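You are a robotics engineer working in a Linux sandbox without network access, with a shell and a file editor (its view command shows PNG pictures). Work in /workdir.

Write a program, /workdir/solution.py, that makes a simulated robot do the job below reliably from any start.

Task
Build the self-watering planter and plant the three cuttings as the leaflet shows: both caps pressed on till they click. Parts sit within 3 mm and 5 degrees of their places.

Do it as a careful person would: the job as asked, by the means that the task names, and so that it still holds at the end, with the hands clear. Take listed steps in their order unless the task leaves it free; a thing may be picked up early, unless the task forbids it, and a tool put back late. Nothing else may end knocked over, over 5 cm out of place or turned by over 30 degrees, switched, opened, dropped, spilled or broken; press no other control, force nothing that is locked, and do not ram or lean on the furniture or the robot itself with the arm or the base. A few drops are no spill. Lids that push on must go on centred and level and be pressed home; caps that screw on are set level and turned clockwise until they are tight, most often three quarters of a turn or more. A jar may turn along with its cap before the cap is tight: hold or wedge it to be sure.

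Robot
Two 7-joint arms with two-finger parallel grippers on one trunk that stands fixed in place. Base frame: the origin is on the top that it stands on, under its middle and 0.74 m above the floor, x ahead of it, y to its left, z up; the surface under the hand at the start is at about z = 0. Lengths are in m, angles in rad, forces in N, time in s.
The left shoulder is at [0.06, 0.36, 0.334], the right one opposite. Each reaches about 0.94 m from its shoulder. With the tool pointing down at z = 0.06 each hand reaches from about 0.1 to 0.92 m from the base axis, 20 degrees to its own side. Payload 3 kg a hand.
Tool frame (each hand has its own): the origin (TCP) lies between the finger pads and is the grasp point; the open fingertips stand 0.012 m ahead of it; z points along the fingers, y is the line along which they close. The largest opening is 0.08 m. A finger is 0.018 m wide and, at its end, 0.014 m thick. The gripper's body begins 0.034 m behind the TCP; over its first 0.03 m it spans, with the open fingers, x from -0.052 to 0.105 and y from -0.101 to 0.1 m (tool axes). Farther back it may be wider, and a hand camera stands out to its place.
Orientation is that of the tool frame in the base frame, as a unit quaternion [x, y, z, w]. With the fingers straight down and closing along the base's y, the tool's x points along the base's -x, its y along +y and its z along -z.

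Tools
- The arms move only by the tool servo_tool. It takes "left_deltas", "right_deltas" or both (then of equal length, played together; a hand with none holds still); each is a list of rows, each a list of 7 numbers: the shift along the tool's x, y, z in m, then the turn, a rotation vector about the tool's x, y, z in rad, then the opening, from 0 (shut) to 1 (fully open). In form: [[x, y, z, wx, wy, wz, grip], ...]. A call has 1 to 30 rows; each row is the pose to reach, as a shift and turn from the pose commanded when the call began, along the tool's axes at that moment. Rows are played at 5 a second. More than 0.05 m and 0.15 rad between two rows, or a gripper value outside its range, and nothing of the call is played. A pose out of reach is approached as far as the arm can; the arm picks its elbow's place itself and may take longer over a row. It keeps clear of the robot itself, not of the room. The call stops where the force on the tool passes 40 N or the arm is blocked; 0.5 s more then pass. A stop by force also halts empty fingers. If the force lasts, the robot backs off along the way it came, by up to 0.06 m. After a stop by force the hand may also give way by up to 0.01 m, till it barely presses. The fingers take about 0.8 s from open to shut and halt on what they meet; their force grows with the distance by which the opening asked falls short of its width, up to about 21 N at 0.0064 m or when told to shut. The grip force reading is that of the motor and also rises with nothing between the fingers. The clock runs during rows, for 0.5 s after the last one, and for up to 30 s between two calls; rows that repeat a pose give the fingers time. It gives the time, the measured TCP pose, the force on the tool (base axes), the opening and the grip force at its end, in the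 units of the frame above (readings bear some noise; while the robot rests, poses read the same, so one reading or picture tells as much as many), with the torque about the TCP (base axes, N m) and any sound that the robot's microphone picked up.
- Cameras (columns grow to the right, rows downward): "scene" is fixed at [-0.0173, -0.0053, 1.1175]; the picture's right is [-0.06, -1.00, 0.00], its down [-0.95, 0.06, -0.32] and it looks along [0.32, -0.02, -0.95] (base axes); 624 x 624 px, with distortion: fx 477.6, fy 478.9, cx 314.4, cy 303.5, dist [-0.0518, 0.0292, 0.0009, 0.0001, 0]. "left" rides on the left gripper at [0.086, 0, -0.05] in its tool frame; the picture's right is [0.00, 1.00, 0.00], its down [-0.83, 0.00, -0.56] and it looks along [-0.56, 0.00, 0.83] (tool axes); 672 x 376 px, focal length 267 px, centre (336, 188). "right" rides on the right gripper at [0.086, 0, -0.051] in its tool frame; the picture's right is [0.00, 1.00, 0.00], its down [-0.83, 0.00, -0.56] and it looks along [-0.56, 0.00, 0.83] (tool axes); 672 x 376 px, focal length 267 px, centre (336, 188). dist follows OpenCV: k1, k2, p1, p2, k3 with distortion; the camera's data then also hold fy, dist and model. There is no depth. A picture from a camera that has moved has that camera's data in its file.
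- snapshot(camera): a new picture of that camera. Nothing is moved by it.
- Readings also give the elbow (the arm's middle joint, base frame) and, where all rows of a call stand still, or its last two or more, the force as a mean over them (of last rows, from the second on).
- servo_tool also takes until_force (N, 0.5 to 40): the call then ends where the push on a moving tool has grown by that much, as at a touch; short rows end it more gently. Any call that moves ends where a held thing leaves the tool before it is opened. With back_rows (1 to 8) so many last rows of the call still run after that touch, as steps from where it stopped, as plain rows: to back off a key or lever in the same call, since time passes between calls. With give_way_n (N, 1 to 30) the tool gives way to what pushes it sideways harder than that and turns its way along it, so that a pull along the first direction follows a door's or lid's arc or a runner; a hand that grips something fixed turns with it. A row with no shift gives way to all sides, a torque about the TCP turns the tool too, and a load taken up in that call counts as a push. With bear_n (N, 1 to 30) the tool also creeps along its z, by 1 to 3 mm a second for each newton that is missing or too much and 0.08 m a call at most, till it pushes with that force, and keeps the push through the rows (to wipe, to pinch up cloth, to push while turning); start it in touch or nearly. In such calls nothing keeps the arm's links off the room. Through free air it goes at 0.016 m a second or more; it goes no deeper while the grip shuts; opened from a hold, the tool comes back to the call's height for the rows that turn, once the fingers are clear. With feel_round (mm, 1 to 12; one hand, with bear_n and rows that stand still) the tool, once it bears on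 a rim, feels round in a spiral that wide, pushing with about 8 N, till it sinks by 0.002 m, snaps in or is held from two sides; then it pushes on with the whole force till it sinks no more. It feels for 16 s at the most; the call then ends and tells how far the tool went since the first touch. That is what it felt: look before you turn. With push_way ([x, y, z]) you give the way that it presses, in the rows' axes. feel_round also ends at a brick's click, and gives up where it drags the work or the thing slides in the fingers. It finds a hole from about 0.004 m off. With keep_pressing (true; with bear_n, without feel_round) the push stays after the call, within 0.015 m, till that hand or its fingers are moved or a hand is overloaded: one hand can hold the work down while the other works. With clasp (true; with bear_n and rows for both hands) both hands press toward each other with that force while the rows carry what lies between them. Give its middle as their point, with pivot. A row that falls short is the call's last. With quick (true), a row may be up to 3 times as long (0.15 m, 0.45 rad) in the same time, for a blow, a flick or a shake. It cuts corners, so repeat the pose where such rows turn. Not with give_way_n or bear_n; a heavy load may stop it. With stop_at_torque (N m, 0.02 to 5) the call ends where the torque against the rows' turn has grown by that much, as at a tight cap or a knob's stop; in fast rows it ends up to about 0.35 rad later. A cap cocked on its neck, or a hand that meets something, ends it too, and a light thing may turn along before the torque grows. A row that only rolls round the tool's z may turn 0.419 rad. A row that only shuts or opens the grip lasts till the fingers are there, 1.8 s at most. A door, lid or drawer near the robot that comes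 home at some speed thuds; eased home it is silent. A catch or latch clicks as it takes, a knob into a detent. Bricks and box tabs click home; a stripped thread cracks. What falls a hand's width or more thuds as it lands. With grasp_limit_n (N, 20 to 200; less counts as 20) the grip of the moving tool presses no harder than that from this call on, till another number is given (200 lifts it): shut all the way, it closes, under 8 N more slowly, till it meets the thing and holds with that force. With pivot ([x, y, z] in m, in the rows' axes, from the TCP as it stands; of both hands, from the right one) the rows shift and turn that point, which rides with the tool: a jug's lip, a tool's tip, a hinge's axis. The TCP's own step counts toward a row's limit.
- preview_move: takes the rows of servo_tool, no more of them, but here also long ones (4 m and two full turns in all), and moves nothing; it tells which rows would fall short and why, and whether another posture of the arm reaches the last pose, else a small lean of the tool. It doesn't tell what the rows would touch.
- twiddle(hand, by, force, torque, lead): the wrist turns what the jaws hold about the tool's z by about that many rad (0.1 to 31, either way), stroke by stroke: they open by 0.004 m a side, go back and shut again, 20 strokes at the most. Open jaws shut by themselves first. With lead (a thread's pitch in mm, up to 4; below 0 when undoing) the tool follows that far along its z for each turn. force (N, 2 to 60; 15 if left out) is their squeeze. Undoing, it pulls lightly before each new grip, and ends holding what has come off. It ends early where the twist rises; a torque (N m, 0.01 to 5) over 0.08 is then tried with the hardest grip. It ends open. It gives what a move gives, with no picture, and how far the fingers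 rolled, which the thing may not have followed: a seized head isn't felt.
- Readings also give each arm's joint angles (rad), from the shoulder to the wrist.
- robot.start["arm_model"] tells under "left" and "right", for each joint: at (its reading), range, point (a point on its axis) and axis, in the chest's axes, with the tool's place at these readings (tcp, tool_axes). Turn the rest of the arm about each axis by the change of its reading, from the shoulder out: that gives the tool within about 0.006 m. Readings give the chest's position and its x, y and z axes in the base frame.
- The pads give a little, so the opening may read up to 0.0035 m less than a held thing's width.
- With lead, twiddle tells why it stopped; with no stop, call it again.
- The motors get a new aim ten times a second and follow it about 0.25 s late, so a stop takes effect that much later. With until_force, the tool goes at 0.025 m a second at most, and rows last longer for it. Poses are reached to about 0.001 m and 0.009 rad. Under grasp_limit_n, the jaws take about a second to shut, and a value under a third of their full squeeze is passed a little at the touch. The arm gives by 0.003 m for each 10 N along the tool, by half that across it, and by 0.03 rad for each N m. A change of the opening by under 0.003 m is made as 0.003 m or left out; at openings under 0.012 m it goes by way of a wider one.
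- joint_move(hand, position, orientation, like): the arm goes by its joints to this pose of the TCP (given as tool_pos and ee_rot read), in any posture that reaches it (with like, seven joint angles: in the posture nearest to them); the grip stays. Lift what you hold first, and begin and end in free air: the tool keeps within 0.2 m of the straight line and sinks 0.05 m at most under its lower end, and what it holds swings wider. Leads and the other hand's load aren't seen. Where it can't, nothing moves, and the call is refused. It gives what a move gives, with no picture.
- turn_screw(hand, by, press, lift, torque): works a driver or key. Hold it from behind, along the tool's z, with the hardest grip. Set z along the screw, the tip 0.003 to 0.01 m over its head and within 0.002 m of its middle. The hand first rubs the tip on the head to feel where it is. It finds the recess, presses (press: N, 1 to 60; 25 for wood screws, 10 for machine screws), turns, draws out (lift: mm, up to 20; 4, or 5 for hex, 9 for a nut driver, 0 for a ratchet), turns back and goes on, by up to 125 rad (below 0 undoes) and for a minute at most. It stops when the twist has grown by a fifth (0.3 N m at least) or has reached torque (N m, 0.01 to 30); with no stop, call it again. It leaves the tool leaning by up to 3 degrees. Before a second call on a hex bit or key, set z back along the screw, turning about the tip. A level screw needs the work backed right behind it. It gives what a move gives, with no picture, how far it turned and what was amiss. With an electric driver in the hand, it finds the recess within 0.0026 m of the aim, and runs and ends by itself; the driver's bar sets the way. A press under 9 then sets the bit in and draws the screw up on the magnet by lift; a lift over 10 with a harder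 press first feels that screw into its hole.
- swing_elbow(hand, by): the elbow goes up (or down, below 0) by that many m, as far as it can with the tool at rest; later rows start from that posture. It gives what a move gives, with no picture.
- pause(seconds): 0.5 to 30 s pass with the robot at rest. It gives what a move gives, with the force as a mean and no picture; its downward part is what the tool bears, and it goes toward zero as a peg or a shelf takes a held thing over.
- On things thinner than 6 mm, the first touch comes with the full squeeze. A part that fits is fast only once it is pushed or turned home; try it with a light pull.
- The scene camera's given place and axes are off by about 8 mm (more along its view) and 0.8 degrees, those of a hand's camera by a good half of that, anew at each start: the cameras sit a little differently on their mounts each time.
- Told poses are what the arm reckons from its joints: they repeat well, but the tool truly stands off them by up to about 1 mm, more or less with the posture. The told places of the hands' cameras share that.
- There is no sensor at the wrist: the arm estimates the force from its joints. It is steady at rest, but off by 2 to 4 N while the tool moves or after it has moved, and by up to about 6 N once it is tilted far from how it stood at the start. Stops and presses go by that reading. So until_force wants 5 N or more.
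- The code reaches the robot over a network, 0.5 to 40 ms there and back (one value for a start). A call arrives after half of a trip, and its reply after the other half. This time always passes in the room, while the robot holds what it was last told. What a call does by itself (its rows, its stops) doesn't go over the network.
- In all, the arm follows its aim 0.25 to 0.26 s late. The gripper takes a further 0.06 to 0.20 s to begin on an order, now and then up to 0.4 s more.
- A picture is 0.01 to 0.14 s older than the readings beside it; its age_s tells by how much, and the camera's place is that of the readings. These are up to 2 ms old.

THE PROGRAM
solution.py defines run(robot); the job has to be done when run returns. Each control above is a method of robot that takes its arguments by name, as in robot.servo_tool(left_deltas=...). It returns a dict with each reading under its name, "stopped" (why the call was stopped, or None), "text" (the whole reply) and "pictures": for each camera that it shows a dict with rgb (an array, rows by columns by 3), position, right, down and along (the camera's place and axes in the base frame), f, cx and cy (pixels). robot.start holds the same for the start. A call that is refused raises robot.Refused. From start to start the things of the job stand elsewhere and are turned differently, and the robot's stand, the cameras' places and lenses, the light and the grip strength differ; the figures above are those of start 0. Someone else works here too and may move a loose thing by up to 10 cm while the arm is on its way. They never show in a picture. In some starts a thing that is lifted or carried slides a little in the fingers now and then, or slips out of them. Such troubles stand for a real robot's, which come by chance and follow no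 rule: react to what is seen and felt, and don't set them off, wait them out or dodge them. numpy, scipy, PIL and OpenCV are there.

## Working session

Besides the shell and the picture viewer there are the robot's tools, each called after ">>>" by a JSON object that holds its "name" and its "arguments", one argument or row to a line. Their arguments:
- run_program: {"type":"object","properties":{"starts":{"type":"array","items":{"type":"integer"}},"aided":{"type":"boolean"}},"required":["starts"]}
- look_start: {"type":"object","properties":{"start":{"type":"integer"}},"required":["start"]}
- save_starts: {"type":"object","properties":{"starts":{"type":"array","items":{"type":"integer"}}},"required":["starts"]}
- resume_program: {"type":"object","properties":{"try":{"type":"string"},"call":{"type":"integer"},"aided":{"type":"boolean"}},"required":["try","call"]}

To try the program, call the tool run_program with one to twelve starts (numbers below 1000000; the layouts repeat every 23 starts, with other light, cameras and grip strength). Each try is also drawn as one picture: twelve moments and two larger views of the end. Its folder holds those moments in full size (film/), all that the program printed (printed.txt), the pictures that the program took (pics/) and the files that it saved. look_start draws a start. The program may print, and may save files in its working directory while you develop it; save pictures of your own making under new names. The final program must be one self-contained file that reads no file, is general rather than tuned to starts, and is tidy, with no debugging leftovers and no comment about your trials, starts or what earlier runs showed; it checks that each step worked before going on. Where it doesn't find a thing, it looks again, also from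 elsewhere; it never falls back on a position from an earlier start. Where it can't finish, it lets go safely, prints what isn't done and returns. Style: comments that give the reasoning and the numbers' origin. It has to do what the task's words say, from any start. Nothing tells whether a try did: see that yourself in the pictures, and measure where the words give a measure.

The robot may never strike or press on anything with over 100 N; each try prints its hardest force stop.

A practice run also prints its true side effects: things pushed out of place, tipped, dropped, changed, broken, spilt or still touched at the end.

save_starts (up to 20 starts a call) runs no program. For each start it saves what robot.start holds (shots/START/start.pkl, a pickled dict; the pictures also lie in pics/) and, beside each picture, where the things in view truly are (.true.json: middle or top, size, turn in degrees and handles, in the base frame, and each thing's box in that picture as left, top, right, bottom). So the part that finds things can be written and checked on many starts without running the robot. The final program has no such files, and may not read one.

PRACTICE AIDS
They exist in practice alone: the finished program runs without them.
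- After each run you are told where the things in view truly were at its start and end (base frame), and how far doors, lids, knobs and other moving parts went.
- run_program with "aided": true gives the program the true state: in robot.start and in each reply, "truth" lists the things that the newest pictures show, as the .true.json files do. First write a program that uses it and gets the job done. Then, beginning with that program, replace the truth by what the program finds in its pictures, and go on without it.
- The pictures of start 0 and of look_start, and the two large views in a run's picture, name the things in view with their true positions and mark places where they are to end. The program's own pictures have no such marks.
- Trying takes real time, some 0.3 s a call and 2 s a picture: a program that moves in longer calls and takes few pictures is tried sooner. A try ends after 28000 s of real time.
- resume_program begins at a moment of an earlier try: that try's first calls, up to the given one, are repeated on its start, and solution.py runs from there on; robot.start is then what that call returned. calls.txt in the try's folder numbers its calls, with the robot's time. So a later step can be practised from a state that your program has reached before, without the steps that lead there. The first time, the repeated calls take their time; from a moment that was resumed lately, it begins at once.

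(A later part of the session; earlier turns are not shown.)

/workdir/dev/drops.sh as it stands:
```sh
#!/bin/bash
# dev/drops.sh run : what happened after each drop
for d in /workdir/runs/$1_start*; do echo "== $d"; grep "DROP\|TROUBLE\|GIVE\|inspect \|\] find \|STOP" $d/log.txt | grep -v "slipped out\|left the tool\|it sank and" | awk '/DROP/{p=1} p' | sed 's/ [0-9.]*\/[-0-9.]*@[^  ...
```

>>> {"name": "run_program", "arguments": {
  "starts": [0,9,13,15,16,20],
  "aided": true
}}

```text
start 0: the program ran to its end; ended at 3077 s after 1835 calls; force stops 0; side effects: none; picture: runs/033_start0/film.png
truly, at the start (base frame, m): planter deck middle [0.385, 0.39, 0.018], turned 0.0 degrees; wick middle [0.535, -0.271, 0.018], turned -102.0 degrees; inner pot middle [0.413, 0.265, 0.02], turned 162.0 degrees; pothos cutting middle [0.297, -0.449, 0.06], turned -25.0 degrees; wick middle [0.136, 0.099, 0.018], turned 10.0 degrees; inner pot middle [0.461, 0.163, 0.02], turned -11.0 degrees; pothos cutting middle [0.11, -0.223, 0.06], turned 83.0 degrees; wick middle [0.504, -0.218, 0.018], turned -107.0 degrees; inner pot middle [0.426, -0.023, 0.02], turned 39.0 degrees; pothos cutting middle [0.581, -0.32, 0.06], turned -90.0 degrees; gauge tube middle [0.5, -0.167, 0.048], turned 111.0 degrees; gauge float middle [0.235, -0.29, 0.058], turned -90.0 degrees; cane arch middle [0.415, -0.183, 0.092], turned -90.0 degrees; cane arch middle [0.415, -0.308, 0.092], turned -90.0 degrees; filler cap middle [0.102, 0.176, 0.01], turned -109.0 degrees; gauge cap middle [0.397, 0.52, 0.015], turned 97.0 degrees
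truly, at the end (base frame, m): planter deck middle [0.295, 0.099, 0.071], turned -90.0 degrees; inner pot middle [0.287, 0.214, 0.06], turned 142.0 degrees; pothos cutting middle [0.286, 0.122, 0.104], turned -90.0 degrees; inner pot middle [0.288, 0.124, 0.06], turned 54.0 degrees; pothos cutting middle [0.288, 0.033, 0.104], turned -92.0 degrees; wick middle [0.459, 0.139, 0.006], turned -41.0 degrees; inner pot middle [0.288, 0.034, 0.06], turned 121.0 degrees; pothos cutting middle [0.286, 0.212, 0.104], turned -89.0 degrees; gauge tube middle [0.268, -0.041, 0.056], turned 170.0 degrees; gauge float middle [0.269, -0.04, 0.065], turned -91.0 degrees; cane arch middle [0.341, 0.204, 0.152], turned -90.0 degrees; cane arch middle [0.324, -0.208, 0.023], turned -97.0 degrees; filler cap middle [0.324, -0.041, 0.077], turned -7.0 degrees; gauge cap middle [0.268, -0.041, 0.114], turned 26.0 degrees
The planter is built and planted.

start 9: the program ran to its end; ended at 2861 s after 1696 calls; force stops 0; side effects: none; picture: runs/033_start9/film.png
truly, at the start (base frame, m): planter deck middle [0.267, 0.208, 0.018], turned 5.0 degrees; wick middle [0.074, -0.091, 0.018], turned -134.0 degrees; inner pot middle [0.429, 0.045, 0.02], turned 109.0 degrees; pothos cutting middle [0.449, -0.445, 0.06], turned 91.0 degrees; wick middle [0.455, -0.544, 0.018], turned 55.0 degrees; inner pot middle [0.434, -0.054, 0.02], turned -18.0 degrees; wick middle [0.101, -0.242, 0.018], turned 147.0 degrees; inner pot middle [0.38, -0.207, 0.02], turned 85.0 degrees; pothos cutting middle [0.323, -0.624, 0.06], turned -57.0 degrees; gauge float middle [0.185, -0.49, 0.058], turned -90.0 degrees; cane arch middle [0.365, -0.382, 0.092], turned -90.0 degrees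; cane arch middle [0.365, -0.507, 0.092], turned -90.0 degrees; filler cap middle [0.201, 0.336, 0.01], turned 166.0 degrees; gauge cap middle [0.282, 0.336, 0.015], turned 128.0 degrees; leaflet middle [0.599, -0.188, 0.133], turned -89.0 degrees; parts board middle [0.28, -0.445, 0.015], turned -90.0 degrees
truly, at the end (base frame, m): planter deck middle [0.245, -0.099, 0.071], turned -90.0 degrees; inner pot middle [0.236, 0.016, 0.06], turned -158.0 degrees; pothos cutting middle [0.236, -0.076, 0.104], turned -90.0 degrees; inner pot middle [0.238, -0.165, 0.06], turned -72.0 degrees; pothos cutting middle [0.236, -0.167, 0.104], turned -89.0 degrees; inner pot middle [0.237, -0.074, 0.06], turned 60.0 degrees; pothos cutting middle [0.236, 0.014, 0.104], turned -90.0 degrees; gauge tube middle [0.217, -0.239, 0.056], turned 77.0 degrees; gauge float middle [0.217, -0.238, 0.065], turned 73.0 degrees; cane arch middle [0.293, 0.006, 0.153], turned -90.0 degrees; cane arch middle [0.291, -0.134, 0.152], turned 90.0 degrees; filler cap middle [0.359, 0.182, 0.01], turned -97.0 degrees; gauge cap middle [0.217, -0.239, 0.114], turned 38.0 degrees
The planter is built and planted.

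start 13: the program ran to its end; ended at 2717 s after 1633 calls; force stops 0; side effects: none; picture: runs/033_start13/film.png
truly, at the start (base frame, m): planter deck middle [0.316, 0.409, 0.018], turned 7.0 degrees; wick middle [0.137, 0.114, 0.018], turned -69.0 degrees; inner pot middle [0.417, 0.272, 0.02], turned 60.0 degrees; pothos cutting middle [0.321, -0.161, 0.065], turned -20.0 degrees; wick middle [0.189, -0.076, 0.018], turned 165.0 degrees; inner pot middle [0.459, 0.142, 0.02], turned -114.0 degrees; pothos cutting middle [0.087, -0.149, 0.06], turned 136.0 degrees; wick middle [0.118, -0.246, 0.018], turned -86.0 degrees; inner pot middle [0.471, 0.007, 0.02], turned 131.0 degrees; pothos cutting middle [0.52, -0.189, 0.06], turned 87.0 degrees; gauge tube middle [0.304, -0.416, 0.048], turned 53.0 degrees; gauge float middle [0.235, -0.29, 0.058], turned -90.0 degrees; cane arch middle [0.415, -0.182, 0.092], turned -90.0 degrees; cane arch middle [0.415, -0.307, 0.092], turned -90.0 degrees; filler cap middle [0.335, 0.572, 0.01], turned -152.0 degrees; gauge cap middle [0.075, 0.171, 0.015], turned -71.0 degrees
truly, at the end (base frame, m): planter deck middle [0.295, 0.099, 0.071], turned -90.0 degrees; inner pot middle [0.287, 0.214, 0.06], turned -4.0 degrees; pothos cutting middle [0.287, 0.212, 0.104], turned -90.0 degrees; inner pot middle [0.287, 0.124, 0.06], turned 156.0 degrees; pothos cutting middle [0.287, 0.033, 0.104], turned -90.0 degrees; inner pot middle [0.288, 0.034, 0.06], turned -115.0 degrees; pothos cutting middle [0.287, 0.123, 0.104], turned -91.0 degrees; gauge tube middle [0.267, -0.04, 0.056], turned -91.0 degrees; gauge float middle [0.267, -0.04, 0.065], turned 100.0 degrees; cane arch middle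 [0.341, 0.064, 0.152], turned -90.0 degrees; cane arch middle [0.341, 0.204, 0.153], turned 90.0 degrees; filler cap middle [0.323, -0.041, 0.077], turned -142.0 degrees; gauge cap middle [0.267, -0.04, 0.114], turned 123.0 degrees
The planter is built and planted.

start 15: the program ran to its end; ended at 3890 s after 2400 calls; force stops 0; side effects: none; picture: runs/033_start15/film.png
truly, at the start (base frame, m): planter deck middle [0.483, 0.095, 0.018], turned -172.0 degrees; inner pot middle [0.453, -0.043, 0.02], turned 106.0 degrees; pothos cutting middle [0.23, -0.74, 0.06], turned -142.0 degrees; wick middle [0.441, -0.369, 0.018], turned 106.0 degrees; inner pot middle [0.242, 0.039, 0.02], turned 30.0 degrees; pothos cutting middle [0.122, -0.644, 0.06], turned 59.0 degrees; wick middle [0.172, -0.424, 0.018], turned 84.0 degrees; inner pot middle [0.472, -0.299, 0.02], turned 166.0 degrees; pothos cutting middle [0.501, -0.728, 0.06], turned 10.0 degrees; gauge tube middle [0.129, -0.508, 0.048], turned 40.0 degrees; gauge float middle [0.256, -0.586, 0.058], turned -86.0 degrees; cane arch middle [0.429, -0.467, 0.092], turned -86.0 degrees; cane arch middle [0.437, -0.591, 0.092], turned -86.0 degrees; filler cap middle [0.244, 0.326, 0.01], turned 179.0 degrees; gauge cap middle [0.134, 0.124, 0.015], turned 111.0 degrees; parts board middle [0.348, -0.535, 0.015], turned -86.0 degrees
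truly, at the end (base frame, m): planter deck middle [0.293, -0.204, 0.071], turned -90.0 degrees; inner pot middle [0.286, -0.179, 0.06], turned 155.0 degrees; pothos cutting middle [0.286, -0.09, 0.104], turned -90.0 degrees; inner pot middle [0.287, -0.088, 0.06], turned 46.0 degrees; pothos cutting middle [0.273, 0.097, 0.06], turned -112.0 degrees; wick middle [0.285, -0.269, 0.026], turned 148.0 degrees; inner pot middle [0.284, -0.268, 0.06], turned -88.0 degrees; pothos cutting middle [0.287, -0.18, 0.104], turned -90.0 degrees; gauge tube middle [0.264, -0.344, 0.056], turned 129.0 degrees; gauge float middle [0.263, -0.344, 0.065], turned -37.0 degrees; cane arch middle [0.34, -0.099, 0.152], turned -90.0 degrees; cane arch middle [0.343, -0.239, 0.153], turned -90.0 degrees; filler cap middle [0.321, -0.344, 0.077], turned -55.0 degrees; gauge cap middle [0.282, -0.267, 0.063], turned 92.0 degrees; planter trough middle [0.293, -0.204, 0.03], turned -90.0 degrees
File "solution.py", line 2609, in travel
    return _travel(self, arm, joints, pose)
  File "solution.py", line 1849, in travel
    arm.follow(route)
    ~~~~~~~~~~^^^^^^^
  File "solution.py", line 633, in follow
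    self.swing(like)
    ~~~~~~~~~~^^^^^^
  File "solution.py", line 617, in swing
    self.read(self.robot.joint_move(
              ~~~~~~~~~~~~~~~~~~~~~^
        hand=self.side, position=poses[-1, :3, 3].tolist(), like=like.tolist(),
        ^^^^^^^^^^^^^^^^^^^^^^^^^^^^^^^^^^^^^^^^^^^^^^^^^^^^^^^^^^^^^^^^^^^^^^^
        orientation=Rotation.from_matrix(poses[-1, :3, :3]).as_quat().tolist()))
        ^^^^^^^^^^^^^^^^^^^^^^^^^^^^^^^^^^^^^^^^^^^^^^^^^^^^^^^^^^^^^^^^^^^^^^^
  File "solution.py", line 2544, in call
    if s.n > Dev.most_calls: raise RuntimeError('dev cap on calls')
                             ^^^^^^^^^^^^^^^^^^^^^^^^^^^^^^^^^^^^^^
RuntimeError: dev cap on calls

start 16: the program ran to its end; ended at 1966 s after 1213 calls; force stops 0; side effects: none; picture: runs/033_start16/film.png
truly, at the start (base frame, m): planter deck middle [0.417, 0.424, 0.018], turned -178.0 degrees; wick middle [0.134, 0.103, 0.018], turned 107.0 degrees; inner pot middle [0.423, 0.244, 0.02], turned 128.0 degrees; pothos cutting middle [0.507, -0.367, 0.06], turned -110.0 degrees; wick middle [0.388, -0.403, 0.018], turned 123.0 degrees; inner pot middle [0.503, -0.112, 0.02], turned 158.0 degrees; pothos cutting middle [0.566, -0.237, 0.06], turned 99.0 degrees; wick middle [0.168, 0.078, 0.018], turned -36.0 degrees; inner pot middle [0.49, 0.06, 0.02], turned 135.0 degrees; pothos cutting middle [0.338, -0.461, 0.06], turned 163.0 degrees; gauge tube middle [0.151, -0.231, 0.048], turned -94.0 degrees; gauge float middle [0.225, -0.275, 0.058], turned -90.0 degrees; cane arch middle [0.406, -0.169, 0.092], turned -90.0 degrees; cane arch middle [0.405, -0.294, 0.092], turned -90.0 degrees; filler cap middle [0.203, 0.406, 0.01], turned 5.0 degrees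; gauge cap middle [0.152, 0.239, 0.015], turned 122.0 degrees
truly, at the end (base frame, m): planter deck middle [0.296, 0.101, 0.071], turned -90.0 degrees; inner pot middle [0.289, 0.217, 0.06], turned 95.0 degrees; pothos cutting middle [0.287, 0.126, 0.104], turned -89.0 degrees; inner pot middle [0.289, 0.036, 0.06], turned -70.0 degrees; pothos cutting middle [0.288, 0.035, 0.104], turned -90.0 degrees; inner pot middle [0.288, 0.127, 0.06], turned 39.0 degrees; pothos cutting middle [0.289, 0.215, 0.104], turned -90.0 degrees; gauge tube middle [0.268, -0.039, 0.056], turned 94.0 degrees; gauge float middle [0.267, -0.04, 0.065], turned 47.0 degrees; cane arch middle [0.342, 0.206, 0.152], turned -90.0 degrees; cane arch middle [0.342, 0.066, 0.152], turned -90.0 degrees; filler cap middle [0.324, -0.039, 0.077], turned -126.0 degrees; gauge cap middle [0.268, -0.039, 0.114], turned 88.0 degrees
The planter is built and planted.

start 20: the program ran to its end; ended at 817 s after 462 calls; force stops 0; side effects: none; picture: runs/033_start20/film.png
truly, at the start (base frame, m): planter deck middle [0.343, 0.468, 0.018], turned 2.0 degrees; wick middle [0.127, 0.135, 0.018], turned 107.0 degrees; inner pot middle [0.416, 0.275, 0.02], turned 0.0 degrees; pothos cutting middle [0.499, 0.094, 0.06], turned 101.0 degrees; wick middle [0.161, -0.021, 0.018], turned -29.0 degrees; inner pot middle [0.132, 0.206, 0.02], turned 81.0 degrees; pothos cutting middle [0.526, -0.135, 0.06], turned 114.0 degrees; wick middle [0.145, 0.055, 0.018], turned 56.0 degrees; inner pot middle [0.413, 0.118, 0.02], turned 57.0 degrees; pothos cutting middle [0.3, -0.341, 0.06], turned 29.0 degrees; gauge tube middle [0.056, -0.159, 0.048], turned 121.0 degrees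; gauge float middle [0.235, -0.19, 0.058], turned -90.0 degrees; cane arch middle [0.415, -0.083, 0.092], turned -90.0 degrees; cane arch middle [0.415, -0.208, 0.092], turned -90.0 degrees; filler cap middle [0.328, 0.582, 0.01], turned 28.0 degrees; gauge cap middle [0.21, 0.59, 0.015], turned -133.0 degrees
truly, at the end (base frame, m): planter deck middle [0.388, 0.367, 0.048], turned -46.0 degrees; wick middle [0.287, 0.315, 0.026], turned 159.0 degrees; inner pot middle [0.391, 0.264, 0.02], turned 9.0 degrees; pothos cutting middle [0.499, 0.094, 0.06], turned 101.0 degrees; wick middle [0.287, 0.135, 0.026], turned 69.0 degrees; inner pot middle [0.132, 0.206, 0.02], turned 81.0 degrees; pothos cutting middle [0.526, -0.135, 0.06], turned 114.0 degrees; wick middle [0.287, 0.225, 0.026], turned -111.0 degrees; inner pot middle [0.413, 0.118, 0.02], turned 57.0 degrees; pothos cutting middle [0.3, -0.341, 0.06], turned 29.0 degrees; gauge tube middle [0.056, -0.159, 0.048], turned 121.0 degrees; gauge float middle [0.235, -0.19, 0.058], turned -90.0 degrees; cane arch middle [0.415, -0.083, 0.092], turned -90.0 degrees; cane arch middle [0.415, -0.208, 0.092], turned -90.0 degrees; filler cap middle [0.328, 0.582, 0.01], turned 28.0 degrees; gauge cap middle [0.21, 0.59, 0.015], turned -133.0 degrees
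Not done: deck, filler cap, pot, pot, pot, gauge tube, gauge float, gauge cap, cane arch, cane arch, cutting, cutting, cutting.
```

```bash
cd /workdir && dev/drops.sh 033 40 150
```

```text
== /workdir/runs/033_start0
[#283] DROP wick [ 525.  -200.8  165.8]
[#300] find wick [ 514. -160.    8.] False 1.82/0.44@514,-159,8/97 [1.1 0.3 2.1] tilt 97.3/90
[#324] inspect wick 5 [ 514. -161.    6.] 1.82/0.51@513,-160,5/90 [ 0.9 -0.6 -0. ] tilt 90.0/90
[#324] TROUBLE no grip is to be had on the wick
[#348] inspect wick 4 [ 514. -160.    6.] 2.05/0.53@514,-160,6/89 [ 1.4 -0.4  0.1] tilt 89.5/90
[#348] TROUBLE no grip is to be had on the wick
[#386] inspect wick 5 [ 515. -160.    6.] 1.95/0.53@514,-160,6/89 [ 1.6 -0.4  0.3] tilt 89.0/90
[#386] TROUBLE no grip is to be had on the wick
[#411] inspect wick 5 [ 514. -160.    6.] 2.01/0.53@514,-160,6/89 [ 1.5 -0.3  0. ] tilt 90.0/90
[#411] TROUBLE no grip is to be had on the wick
[#439] inspect wick 5 [ 514. -160.    6.] 1.78/0.49@513,-160,6/89 [ 0.9 -0.3  0.1] tilt 89.5/90
[#439] GIVE UP wick no grip is to be had on the wick
[#439] TROUBLE no grip is to be had on the wick
[#467] inspect wick 5 [ 514. -161.    6.] 1.79/0.51@513,-160,6/90 [ 0.9 -0.5  0.2] tilt 90.7/90
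[#488] DROP deck [386.1 401.9  93.5]
[#506] find deck [387. 403.  18.] True 2.12/0.54@386,402,18/0 [1.7 0.8 0. ] tilt 0.0/0 yaw -1.2/-1.0
[#725] DROP gauge float [ 272.3 -107.7  166.3]
[#745] find gauge float [ 274. -109.   53.] True 1.90/0.47@273,-108,52/0 [ 0.6 -0.5 -0.5] tilt 0.0/0
[#842] DROP cane arch [433.3 -86.4 124.8]
[#859] find cane arch None None  None
[#921] find cane arch [548. 258.   4.] False 1.52/0.38@548,258,4/90 [1.4 0.4 0.4] tilt 90.2/90 yaw -38.6/141.0
[#945] inspect cane arch 5 [548. 259.   4.] 1.88/0.52@548,258,4/89 [1.3 0.9 0.2] tilt 89.9/90 yaw -38.7/141.0
[#963] DROP cane arch [ 425.  -221.8   71.5]
[#984] find cane arch [ 328. -211.   19.] False 1.10/0.21@327,-210,18/87 [ 3.8 -2.8 -4. ] tilt 87.3/90 yaw -96.5/-97.0
[#1004] inspect cane arch 5 [ 325. -210.   20.] 1.19/0.32@324,-210,19/89 [ 0.7 -2.1 -3.2] tilt 90.0/90 yaw -97.1/-97.0
[#1062] TROUBLE no grip is to be had on the cane arch
[#1088] inspect cane arch 5 [ 325. -210.   20.] 1.21/0.33@324,-210,20/89 [ 0.8 -2.4 -2.7] tilt 89.8/90 yaw -97.3/-97.0
[#1088] TROUBLE no grip is to be had on the cane arch
[#1110] inspect cane arch 5 [ 325. -210.   20.] 1.25/0.36@324,-210,20/89 [ 0.8 -2.4 -2.9] tilt 89.7/90 yaw -97.3/-97.0
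[#1110] TROUBLE no grip is to be had on the cane arch
[#1132] inspect cane arch 5 [ 324. -209.   23.] 1.42/0.33@324,-208,23/90 [ 0.5 -0.7  0.2] tilt 90.5/90 yaw -97.2/-97.0
[#1182] DROP cutting [491.3  43.9  79.9]
[#1203] find cutting [555.  77.  46.] False 1.48/0.28@554,77,46/55 [-0.3 -0.9  2.2] tilt 55.7/56 yaw 85.0/85.0
[#1225] inspect cutting 5 [555.  77.  46.] 1.41/0.36@555,77,46/55 [ 0.2 -0.7  2. ] tilt 55.9/56 yaw 85.0/85.0
[#1225] TROUBLE no grip is to be had on the cane arch
[#1245] inspect cane arch 5 None  [ 0.5 -0.7  0.2] tilt 90.5/90 yaw -97.2/-97.0
[#1329] find cane arch [ 326. -209.   24.] False 1.44/0.34@326,-209,23/90 [ 2.1 -1.1  0.5] tilt 90.7/90 yaw -96.9/-97.0
[#1355] inspect cane arch 5 [ 325. -208.   23.] 1.48/0.37@325,-208,23/90 [ 1.2 -0.5  0.1] tilt 90.3/90 yaw -97.2/-97.0
[#1355] GIVE UP cane arch no grip is to be had on the cane arch
[#1355] TROUBLE no grip is to be had on the cane arch
== /workdir/runs/033_start13
[#281] DROP cutting [ 575.9 -181.3   84.1]
[#300] find cutting [ 681. -250.   17.] False 1.53/0.31@681,-249,17/93 [-0.7 -0.9  1.5] tilt 93.2/93 yaw 16.5/16.0
[#328] inspect cutting 5 [ 682. -250.   18.] 1.68/0.41@681,-250,17/93 [-0.3 -1.2  1.5] tilt 93.1/93 yaw 16.4/16.0
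[#383] DROP deck [346.9 398.4  88.5]
[#401] find deck [347. 395.  18.] True 2.08/0.53@347,394,18/0 [0.1 0.6 0. ] tilt 0.0/0 yaw -11.0/-11.0
[#620] DROP gauge float [ 256.7 -207.9  116.3]
[#643] find gauge float [  63. -156.    7.] False 1.54/0.37@62,-156,6/91 [-1.1  0.6 -0. ] tilt 91.1/91
[#699] inspect gauge float 5 [  64. -157.    7.] 1.69/0.47@63,-156,6/90 [-0.3  0.2 -0.3] tilt 90.7/91
[#835] DROP cane arch [355.  188.3 150.9]
[#855] find cane arch None None  None
[#923] find cane arch [ 92. 193.   4.] False 1.55/0.36@92,193,4/89 [-0.9 -0.7  0.3] tilt 90.0/90 yaw 90.5/-89.0
[#960] inspect cane arch 5 [ 92. 194.   4.] 1.73/0.43@92,193,4/89 [-0.6 -0.3  0.3] tilt 89.8/90 yaw 90.9/-89.0
[#985] DROP cane arch [381.8 133.8 132.3]
[#1005] find cane arch [400. 107.  48.] False 1.66/0.37@399,106,47/62 [ 0.9 -0.3  1. ] tilt 62.9/63 yaw 102.0/102.0
[#1026] inspect cane arch 5 [400. 106.  48.] 1.94/0.49@399,106,47/63 [ 0.6 -0.6  1. ] tilt 63.1/63 yaw -78.2/102.0
[#1063] TROUBLE no grip is to be had on the cane arch
[#1114] inspect cane arch 5 [ 93. 194.   4.] 1.76/0.47@92,193,4/89 [-0.2 -0.4  0.2] tilt 89.9/90 yaw 90.8/-89.0
[#1114] TROUBLE no grip is to be had on the cane arch
[#1145] inspect cane arch 5 [ 93. 194.   4.] 1.76/0.46@92,193,4/89 [-0.2 -0.5  0.4] tilt 89.9/90 yaw 90.7/-89.0
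[#1145] TROUBLE no grip is to be had on the cane arch
[#1209] inspect cane arch 5 [ 93. 194.   4.] 1.76/0.47@92,193,4/89 [-0.2 -0.4  0.4] tilt 89.8/90 yaw 90.8/-89.0
[#1274] inspect cane arch 5 None -0.49/-0.41@339,64,150/0 [   3.4 -140.3   -0.5] tilt 0.0/3 yaw -90.0/90.0
[#1340] find cane arch [468.  31.   5.] False 1.66/0.40@467,30,4/89 [0.9 0.6 1. ] tilt 89.6/90 yaw -49.2/131.0
[#1363] inspect cane arch 5 [468.  30.   4.] 1.83/0.47@467,30,4/89 [0.6 0.3 0.4] tilt 89.9/90 yaw -49.0/131.0
== /workdir/runs/033_start15
[#312] DROP deck [416.1 -81.2 113.2]
[#334] find deck [472. -76.  51.] False 1.53/0.33@472,-75,51/11 [0.4 0.4 0.5] tilt 11.5/12 yaw -129.8/-130.0
[#356] inspect deck 5 [ 449. -101.   55.] 0.80/0.29@448,-101,55/0 [-23.1 -25.5   4.2] tilt 0.0/12 yaw -130.1/-130.0
[#366] TROUBLE something is not where it was
[#381] find deck [473. -75.  51.] False 1.78/0.45@473,-75,50/11 [ 1.3  1.  -0.5] tilt 11.2/12 yaw -129.8/-130.0
[#400] inspect deck 5 [474. -75.  51.] 1.78/0.43@473,-74,51/11 [1.6 1.3 0.4] tilt 11.8/12 yaw -129.7/-130.0
[#449] DROP filler cap [ 411.3 -243.6  147.1]
[#468] find filler cap [ 427. -247.   16.] False 1.93/0.49@426,-247,16/91 [1.9 0.7 0.1] tilt 91.1/90
[#494] inspect filler cap 5 [ 427. -247.   16.] 1.87/0.52@427,-247,16/89 [2.1 0.7 0. ] tilt 89.6/90
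[#584] TROUBLE something is not where it was
[#601] find pot [442. -51.  20.] True 1.98/0.51@441,-50,20/0 [-0.5 -0.7  0. ] tilt 0.0/0
[#648] DROP pot [ 323.7 -283.4  124.7]
[#676] find pot [ 289. -269.   74.] False 1.48/0.52@288,-268,73/0 [-1.3 -0.8  0.7] tilt 0.0/60
[#700] inspect pot 5 [ 290. -268.   73.] 1.83/0.51@290,-268,72/59 [ 0.1 -0.3 -0.4] tilt 59.2/60
[#834] find gauge float None None  None
[#910] find gauge float None None  None
[#976] find gauge float None None  None
[#1042] find gauge float None None  None
[#1042] GIVE UP gauge float the gauge float is not to be found
[#1064] DROP gauge cap [ 326.3 -253.5  185.2]
[#1092] find gauge cap None None  None
[#1164] find gauge cap None None  None
[#1230] find gauge cap None None  None
[#1305] find gauge cap None None  None
[#1305] GIVE UP gauge cap the gauge cap is not to be found
[#1325] DROP cane arch [ 366.4 -131.5  144.6]
[#1342] find cane arch None None  None
[#1410] find cane arch [585. 170.   7.] False 1.63/0.32@584,170,7/89 [1.7 2.2 3.3] tilt 90.0/90 yaw -40.7/-41.0
[#1428] inspect cane arch 5 [586. 169.   5.] 1.72/0.50@585,168,4/90 [2.6 0.7 0.6] tilt 90.3/90 yaw -40.5/-41.0
[#1444] DROP cane arch [ 493.1 -441.2  103.1]
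[#1461] find cane arch [ 436. -289.    8.] False 1.45/0.26@436,-288,7/90 [1.3 0.5 3.7] tilt 90.0/90 yaw 168.6/168.0
[#1485] inspect cane arch 5 [ 437. -289.    4.] 1.80/0.49@436,-288,4/89 [1.9 0.5 0.4] tilt 89.8/90 yaw 168.3/168.0
[#1539] inspect cane arch 5 [339. -99. 152.] 1.33/0.27@338,-98,152/2 [ 1.   0.1 -0.8] tilt 2.6/3 yaw -98.1/-98.0
[#1567] TROUBLE no grip is to be had on the cane arch
[#1590] inspect cane arch 5 [ 437. -289.    5.] 1.75/0.49@436,-288,4/89 [2.  0.3 0.9] tilt 89.6/90 yaw 168.3/168.0
[#1696] DROP cutting [ 417.6 -326.7  210.5]
[#1714] find cutting [ 388. -246.   18.] False 1.18/0.31@388,-246,18/91 [-1.9  1.6 -3.8] tilt 91.8/84 yaw -3.2/-4.0
[#1750] inspect cutting 5 [ 389. -247.   22.] 1.33/0.38@388,-246,22/83 [-1.3  1.1  0.4] tilt 83.5/84 yaw -4.1/-4.0
[#1906] TROUBLE the cutting does not go into its place
[#1967] inspect pot 5 [ 286. -268.   60.] 1.55/0.36@286,-268,59/0 [ 0.1 -0.1 -0.1] tilt 0.0/0
== /workdir/runs/033_start16
[#545] DROP gauge tube [ 232.2 -138.3  118.8]
[#566] find gauge tube [ 259. -155.   32.] False 1.60/0.42@259,-155,31/88 [ 1.4  0.9 -0. ] tilt 88.3/88
[#586] inspect gauge tube 5 [ 259. -155.   32.] 1.75/0.50@259,-154,31/87 [ 1.   1.  -0.5] tilt 87.8/88
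[#718] DROP gauge cap [396.8 296.7  96.4]
[#742] find gauge cap [397. 309.  15.] False 1.79/0.44@397,309,15/88 [0.4 1.  0.4] tilt 88.9/90
[#771] inspect gauge cap 7 [397. 309.  15.] 1.80/0.45@397,309,15/90 [0.5 1.4 0.1] tilt 90.5/90
[#895] DROP cutting [502.8  59.6 192.3]
[#913] find cutting [542. 153.  22.] False 1.30/0.30@542,153,21/84 [1.2 1.1 1.6] tilt 84.4/84 yaw -179.6/168.0
[#934] inspect cutting 5 [542. 153.  22.] 1.52/0.35@541,153,22/83 [1.  1.1 2.2] tilt 83.7/84 yaw 167.4/168.0
[#955] DROP cutting [ 573.2 -271.   169.3]
[#974] find cutting [ 546. -198.   19.] False 1.51/0.38@546,-197,19/89 [ 0.2  1.  -1.9] tilt 89.6/89 yaw 20.5/20.0
[#998] inspect cutting 5 [ 546. -198.   19.] 1.64/0.43@546,-198,19/89 [ 0.   0.8 -1.6] tilt 89.2/89 yaw 20.1/20.0
[#1062] inspect cutting 5 [290. 218. 104.] 1.37/0.32@290,217,104/0 [1.3 2.5 0.4] tilt 0.0/0 yaw -91.0/-90.0
== /workdir/runs/033_start20
[#287] DROP deck [366.  342.9 105.1]
[#304] find deck None None 0.77/0.25@367,363,18/0 None
[#362] find deck None None 0.60/0.16@378,351,18/0 None
[#398] find deck None None  None
[#460] find deck None None 0.79/0.25@380,354,18/0 None
[#460] TROUBLE the deck is not to be found
== /workdir/runs/033_start9
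[#339] DROP filler cap [372.3  18.8 130.2]
[#360] find filler cap [347.  33.  13.] True 2.16/0.60@347,33,12/0 [ 0.4 -0.8  2.8] tilt 0.0/180
[#409] TROUBLE the filler cap does not go into its place
[#449] inspect deck 5 [ 245. -100.   71.] 2.26/0.67@244,-99,70/0 [-0.2 -0.5 -0.1] tilt 0.0/0 yaw -90.0/-90.0
[#473] inspect filler cap 5 [361. 184.  10.] 1.92/0.63@360,184,10/178 [-0.2 -0.7  0.3] tilt 178.8/180
[#473] TROUBLE no grip is to be had on the filler cap
[#499] inspect filler cap 5 [361. 184.  11.] 1.92/0.63@360,183,11/0 [-0.1 -1.1  1.3] tilt 1.0/180
[#547] TROUBLE the filler cap does not go into its place
[#586] inspect deck 5 [245. -99.  71.] 2.24/0.63@244,-99,70/0 [-0.3 -0.3 -0.2] tilt 0.0/0 yaw -89.9/-90.0
[#610] inspect filler cap 5 [360. 183.  10.] 2.04/0.64@359,183,10/179 [-0.  -0.9  0.2] tilt 179.2/180
[#610] TROUBLE no grip is to be had on the filler cap
[#635] inspect filler cap 5 [360. 183.  11.] 2.01/0.65@360,182,11/1 [ 0.1 -1.2  1.2] tilt 1.3/180
[#685] GIVE UP filler cap the filler cap does not go into its place
[#685] TROUBLE the filler cap does not go into its place
[#728] inspect deck 5 [245. -99.  71.] 2.15/0.58@244,-98,70/0 [-0.1  0.  -0.5] tilt 0.0/0 yaw -89.9/-90.0
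[#749] inspect filler cap 5 [359. 182.  12.] 2.12/0.64@359,182,12/0 [0.3 0.2 2.1] tilt 0.2/180
[#855] DROP cutting [ 450.  -573.2  162.8]
[#871] find cutting [ 470. -480.   17.] False 1.38/0.31@469,-479,16/94 [ 0.7 -0.9  1. ] tilt 94.3/93 yaw 167.6/169.0
[#896] inspect cutting 5 [ 470. -480.   17.] 1.54/0.40@469,-480,17/93 [ 1.  -1.2  1.5] tilt 93.2/93 yaw 168.6/169.0
[#916] DROP gauge tube [ 302.8 -425.9  123.8]
[#935] find gauge tube [ 302. -425.   66.] True 1.67/0.40@301,-425,66/0 [-0.1 -0.3 -0.5] tilt 0.0/0
[#1192] DROP cutting [286.3  -6.6 271.4]
[#1215] find cutting [ 201. -140.   86.] False 1.16/0.22@201,-139,85/84 [-1.9 -0.8 -0.2] tilt 85.0/84 yaw 13.5/13.0
[#1246] inspect cutting 5 [ 202. -140.   87.] 1.38/0.32@201,-139,87/83 [-1.3 -0.9  1.2] tilt 83.9/84 yaw 15.9/13.0
[#1264] DROP cutting [ 367.  -591.   103.2]
[#1283] find cutting [ 395. -712.   17.] False 1.51/0.36@395,-711,17/93 [-1.7 -0.6  1.1] tilt 93.9/93 yaw -9.2/-9.0
[#1303] inspect cutting 5 [ 395. -712.   18.] 1.62/0.42@395,-711,17/93 [-1.5 -0.7  1.5] tilt 93.1/93 yaw -9.3/-9.0
[#1463] inspect cutting 5 [236. -74. 104.] 1.60/0.33@236,-73,104/0 [1.1 1.2 0.1] tilt 0.0/0 yaw -120.7/-121.0
[#1621] inspect cutting 5 [ 237. -165.  104.] 1.64/0.32@236,-165,104/0 [0.9 1.7 0.3] tilt 0.0/0 yaw -89.2/-89.0
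```

```bash
cd /workdir && grep -n "" runs/033_start15/log.txt | awk -F'#' '{split($2,a,"]"); if (a[1]+0>=740 && a[1]+0<=840) print}' | cut -c1-260 | head -80; sed -n 740,836p runs/033_start15/calls.txt | cut -c1-200 | tail -50
```

```text
439:[1172s #740]   measure pot 0.90 658 0.9331668 [-0.1 -0.  -0.3] err [ 0.2 -0.1 -0.3] tilt 0.0/0
440:[1174s #741]   width 54.90
441:[1176s #743]   hold 0.50 0.81 185 [-0.4 -0.  -0.1] [-0.1 -0.6  0. ] err [ 0.1  0.2 -0.2] tilt 0.4/0
442:[1176s #743]   hold 3.00 0.80 186 [-0.7 -0.1  0.1] [-0.1 -0.8  0. ] err [-0.  -0.1 -0.4] tilt 0.6/0
443:[1176s #743]   hold 7.00 0.79 186 [-0.7 -0.   0.2] [-0.1 -0.8  0.1] err [-0.1 -0.1 -0.4] tilt 0.6/0
444:[1182s #746]   arrived 1 [-0.2  0.4  0.3] 0.20
445:[1184s #749]   hold 0.50 0.86 185 [-0.1 -0.   0.1] [-0. -0.  0.] err [ 0.6 -0.5  0.3] tilt 0.7/0
446:[1184s #749]   measure deck 0.82 190 0.29881683 [-0.7 -0.7 -0.5] err [ 0.5 -0.2 -0.5] tilt 0.0/0 yaw -90.3/-90.0
447:[1186s #751]   hold 0.50 0.86 186 [-0.  0.  0.] [0. 0. 0.] err [ 0.2  0.4 -0.3] tilt 0.2/0
448:[1186s #751]   measure deck 0.81 189 0.2633233 [ 0.1 -0.  -0.5] err [ 0.7 -0.3 -0.5] tilt 0.0/0 yaw -90.3/-90.0
449:[1193s #754]   fed True [-0.3 -0.6 -0.1] [-1.5 -0.4  1.1]
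450:[1199s #758]   sits pot 0.99 185 0.84764475 [ 0.9 -0.1  0.1] 0.10 err [ 0.2 -0.3  0.1] tilt 0.1/0
451:[1199s #758]   TRUE ([0.285, -0.269, 0.06], [0.04, 0.08], 0, -88.0) 0.91
452:[1200s #759] PLAN gauge tube right [ 132.  -506.6   47.5] g 1 p45y-53 p45y33 1.88 True
453:[1214s #761]   posture left [ 7.5  0.  -7.6 -0.1  0.1  0.1 -0. ] [ 0.6  0.  -0.   1.6  0.   1.5 -1.4]
454:[1224s #766]   arrived 1 [-0.6 -0.2 -0.1] 0.15
455:[1226s #768]   measure gauge tube 0.98 90 0.76375955 [-2.4 -0.7  0. ] err [ 0.7  0.7 -0.5] tilt 0.0/0
456:[1226s #768]   measure gauge tube 0.98 90 0.76397777 [-0. -0.  0.] err [ 0.7  0.7 -0.5] tilt 0.0/0
457:[1227s #770]   measure gauge tube 0.87 122 0.8438513 [ 0.4 -0.5  0.1] err [ 1.   0.2 -0.4] tilt 0.0/0
458:[1227s #770]   measure gauge tube 0.90 216 0.8040397 [-0.1  0.2  0.7] err [0.9 0.4 0.2] tilt 0.0/0
459:[1231s #773]   measure gauge tube 0.88 420 0.81522816 [-0.  -0.   1.1] err [0.9 0.4 0.6] tilt 0.0/0
460:[1233s #774]   width 26.90
461:[1235s #776]   hold 0.50 0.76 147 [-0.1 -0.  -0.8] [-0.  -0.9  0. ] err [ 1.4 -0.1  0.1] tilt 0.8/1
462:[1235s #776]   hold 3.00 0.87 110 [ 0.6 -0.  -1. ] [-0.  -4.2 -0. ] err [ 2.7 -1.7  0.6] tilt 4.1/1
463:[1235s #776]   hold 7.00 0.94 107 [ 0.8 -0.  -1.1] [-0.2 -4.9  0.1] err [ 2.9 -2.   0.8] tilt 4.8/1
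464:[1240s #779]   arrived 1 [0.2 0.2 0.1] 0.05
465:[1243s #782]   hold 0.50 0.84 147 [ 0.2 -0.  -0.2] [-0.1 -0.1 -0.1] err [1.  0.5 0.4] tilt 1.1/1
466:[1243s #782]   measure deck 1.00 61 0.6829363 [0.5 0.  0. ] err [ 1.2 -0.2  0. ] tilt 0.0/0 yaw -90.2/-90.0
467:[1244s #784]   hold 0.50 0.87 148 [ 0.1 -0.  -0.1] [-0.1  0.6 -0.1] err [1.3 0.2 1.1] tilt 0.3/1
468:[1244s #784]   measure deck 0.95 58 0.6985709 [ 0.  0. -0.] err [ 1.2 -0.2 -0. ] tilt 0.0/0 yaw -90.2/-90.0
469:[1256s #788]   fed True [-0.2 -0.5  0.6] [-1.7 -0.5 -0.1]
470:[1262s #792]   sits gauge tube 0.93 99 0.63203716 [ 0.6 -0.7  0.1] 0.20 err [ 1.5  0.1 -0.4] tilt 0.2/0
471:[1262s #792]   TRUE ([0.264, -0.345, 0.056], [0.008, 0.103], 0, 126.0) 1.10
472:[1264s #793] PLAN gauge float right [ 258.5 -586.3   64.9] g 0 p41y-56 p41y-6 1.52 True
473:[1274s #796]   posture right [ 11.4   0.1 -11.2  -0.1   0.2   0.1  -0.2] [-0.8  0.  -0.1  2.4  0.1  1.4  0.1]
474:[1274s #796]   arrived 1 [1.2 0.9 0.4] 0.22
475:[1276s #798]   measure gauge float 0.95 41 0.9197223 [-1.6 -0.1 -0. ] err [ 0.9 -0.5  6.8] tilt 0.0/0
476:[1276s #798]   measure gauge float 0.93 40 0.91957605 [-0.  0. -0.] err [ 0.9 -0.5  6.8] tilt 0.0/0
477:[1277s #800]   measure gauge float 0.87 47 0.89991724 [-0.9  1.5 -0.1] err [-0.1  1.1  6.7] tilt 0.0/0
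478:[1277s #800]   measure gauge float 0.72 88 0.88200945 [-0.   0.  -0.1] err [-0.1  1.1  6.8] tilt 0.0/0
479:[1281s #803]   measure gauge float 0.64 175 0.89510936 [-0.  -0.  -0.3] err [-0.2  1.1  6.5] tilt 0.0/0
480:[1283s #804]   width 10.10
481:[1285s #806]   hold 0.50 0.79 58 [-0.1 -0.1 -0.1] [-0.6 -0.8 -0.5] err [-1.2  1.7  7.5] tilt 1.1/1
482:[1285s #806]   hold 3.00 0.88 59 [-1.4 -0.   0.5] [-0.6 -0.6 -0.7] err [-0.8  1.4  6.1] tilt 1.0/1
483:[1285s #806]   hold 7.00 0.92 61 [-4.1 -0.1  1.9] [-0.6 -0.2 -0.8] err [-0.4  0.8  3.3] tilt 1.0/1
484:[1289s #808]   arrived 1 [0.2 0.2 0.1] 0.06
485:[1292s #811]   hold 0.50 0.88 56 [-0.  -0.1  0. ] [-0.3  0.  -0.2] err [-0.9  0.2  7. ] tilt 1.5/1
486:[1292s #811]   hold 3.00 0.86 56 [-0.9 -0.1  0.5] [-0.3  0.2 -0.2] err [-0.7  0.2  6.1] tilt 1.4/1
487:[1292s #811]   hold 7.00 0.98 58 [-4.5 -0.1  2.3] [-0.6  0.7  0.1] err [0.4 0.1 2.4] tilt 1.3/1
488:[1292s #811]   measure gauge tube 0.95 43 0.55931276 [ 0.8 -0.6  0. ] err [ 1.5  0.3 -0.5] tilt 0.0/0
489:[1293s #813]   hold 0.50 0.88 56 [-0.  -0.1  0. ] [-0.1 -0.  -0.1] err [-1.2 -0.   7.2] tilt 0.2/1
490:[1293s #813]   hold 3.00 0.89 56 [-0.8 -0.1  0.4] [-0.1  0.1 -0.1] err [-0.9 -0.   6.3] tilt 0.2/1
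491:[1293s #813]   hold 7.00 0.98 57 [-4.3 -0.   2.1] [-0.3  0.6  0. ] err [-0.  -0.1  2.8] tilt 0.6/1
492:[1293s #813]   measure gauge tube 0.86 44 0.63610554 [ 0.  -0.1 -0. ] err [ 1.5  0.2 -0.5] tilt 0.0/0
493:[1309s #817]   fed True [ 0.4 -0.2  7.1] [-1.2 -0.1  0.3]
494:[1317s #818] STOP servo_tool stopped in row 3 (right hand): the held thing left the tool; the commanded pose is now the measured one
495:[1317s #818] TROUBLE a part slipped out of the right hand
496:[1321s #820]   view cost 0.75
497:[1323s #821]   arrived 1 [-0.  -0.4 -0.6] 0.24
498:[1324s #823]   view cost 3.40
499:[1327s #824]   arrived 1 [-0.2  0.6  0. ] 0.21
500:[1328s #826]   view cost 1.05
501:[1332s #828]   arrived 1 [ 0.1  0.2 -0.2] 0.24
502:[1333s #830]   view cost 1.47
503:[1337s #832]   arrived 1 [0.2 0.6 0.2] 0.23
504:[1338s #834] find gauge float None None  None
505:[1338s #834]   view cost 0.26
506:[1343s #836]   arrived 1 [ 0.1 -0.  -0.4] 0.13
507:[1344s #838]   view cost 0.41
508:[1347s #839]   arrived 1 [-0.6 -0.4 -0.1] 0.19
787 1255.8 s servo_tool
788 1257.9 s servo_tool
789 1260.0 s servo_tool
790 1262.4 s servo_tool
791 1262.4 s snapshot
792 1264.0 s servo_tool
793 1269.8 s servo_tool
794 1271.4 s joint_move
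795 1273.6 s joint_move
796 1275.5 s servo_tool
797 1275.5 s snapshot
798 1276.9 s servo_tool
799 1276.9 s snapshot
800 1278.1 s servo_tool
801 1281.0 s servo_tool
802 1281.1 s snapshot
803 1283.3 s servo_tool
804 1285.0 s servo_tool
805 1285.0 s snapshot
806 1286.6 s servo_tool
807 1288.9 s joint_move
808 1290.0 s servo_tool
809 1291.5 s servo_tool
810 1291.5 s snapshot
811 1293.2 s servo_tool
812 1293.2 s snapshot
813 1294.4 s servo_tool
814 1296.2 s servo_tool
815 1302.7 s servo_tool
816 1308.6 s servo_tool
817 1317.2 s servo_tool
818 1319.9 s servo_tool
819 1321.4 s servo_tool
820 1323.4 s joint_move
821 1324.5 s servo_tool
822 1324.5 s snapshot
823 1326.8 s joint_move
824 1328.0 s servo_tool
825 1328.0 s snapshot
826 1330.2 s joint_move
827 1332.0 s joint_move
828 1333.1 s servo_tool
829 1333.1 s snapshot
830 1335.3 s joint_move
831 1337.0 s joint_move
832 1338.1 s servo_tool
833 1338.2 s snapshot
834 1341.2 s joint_move
835 1343.0 s joint_move
836 1344.2 s servo_tool
```

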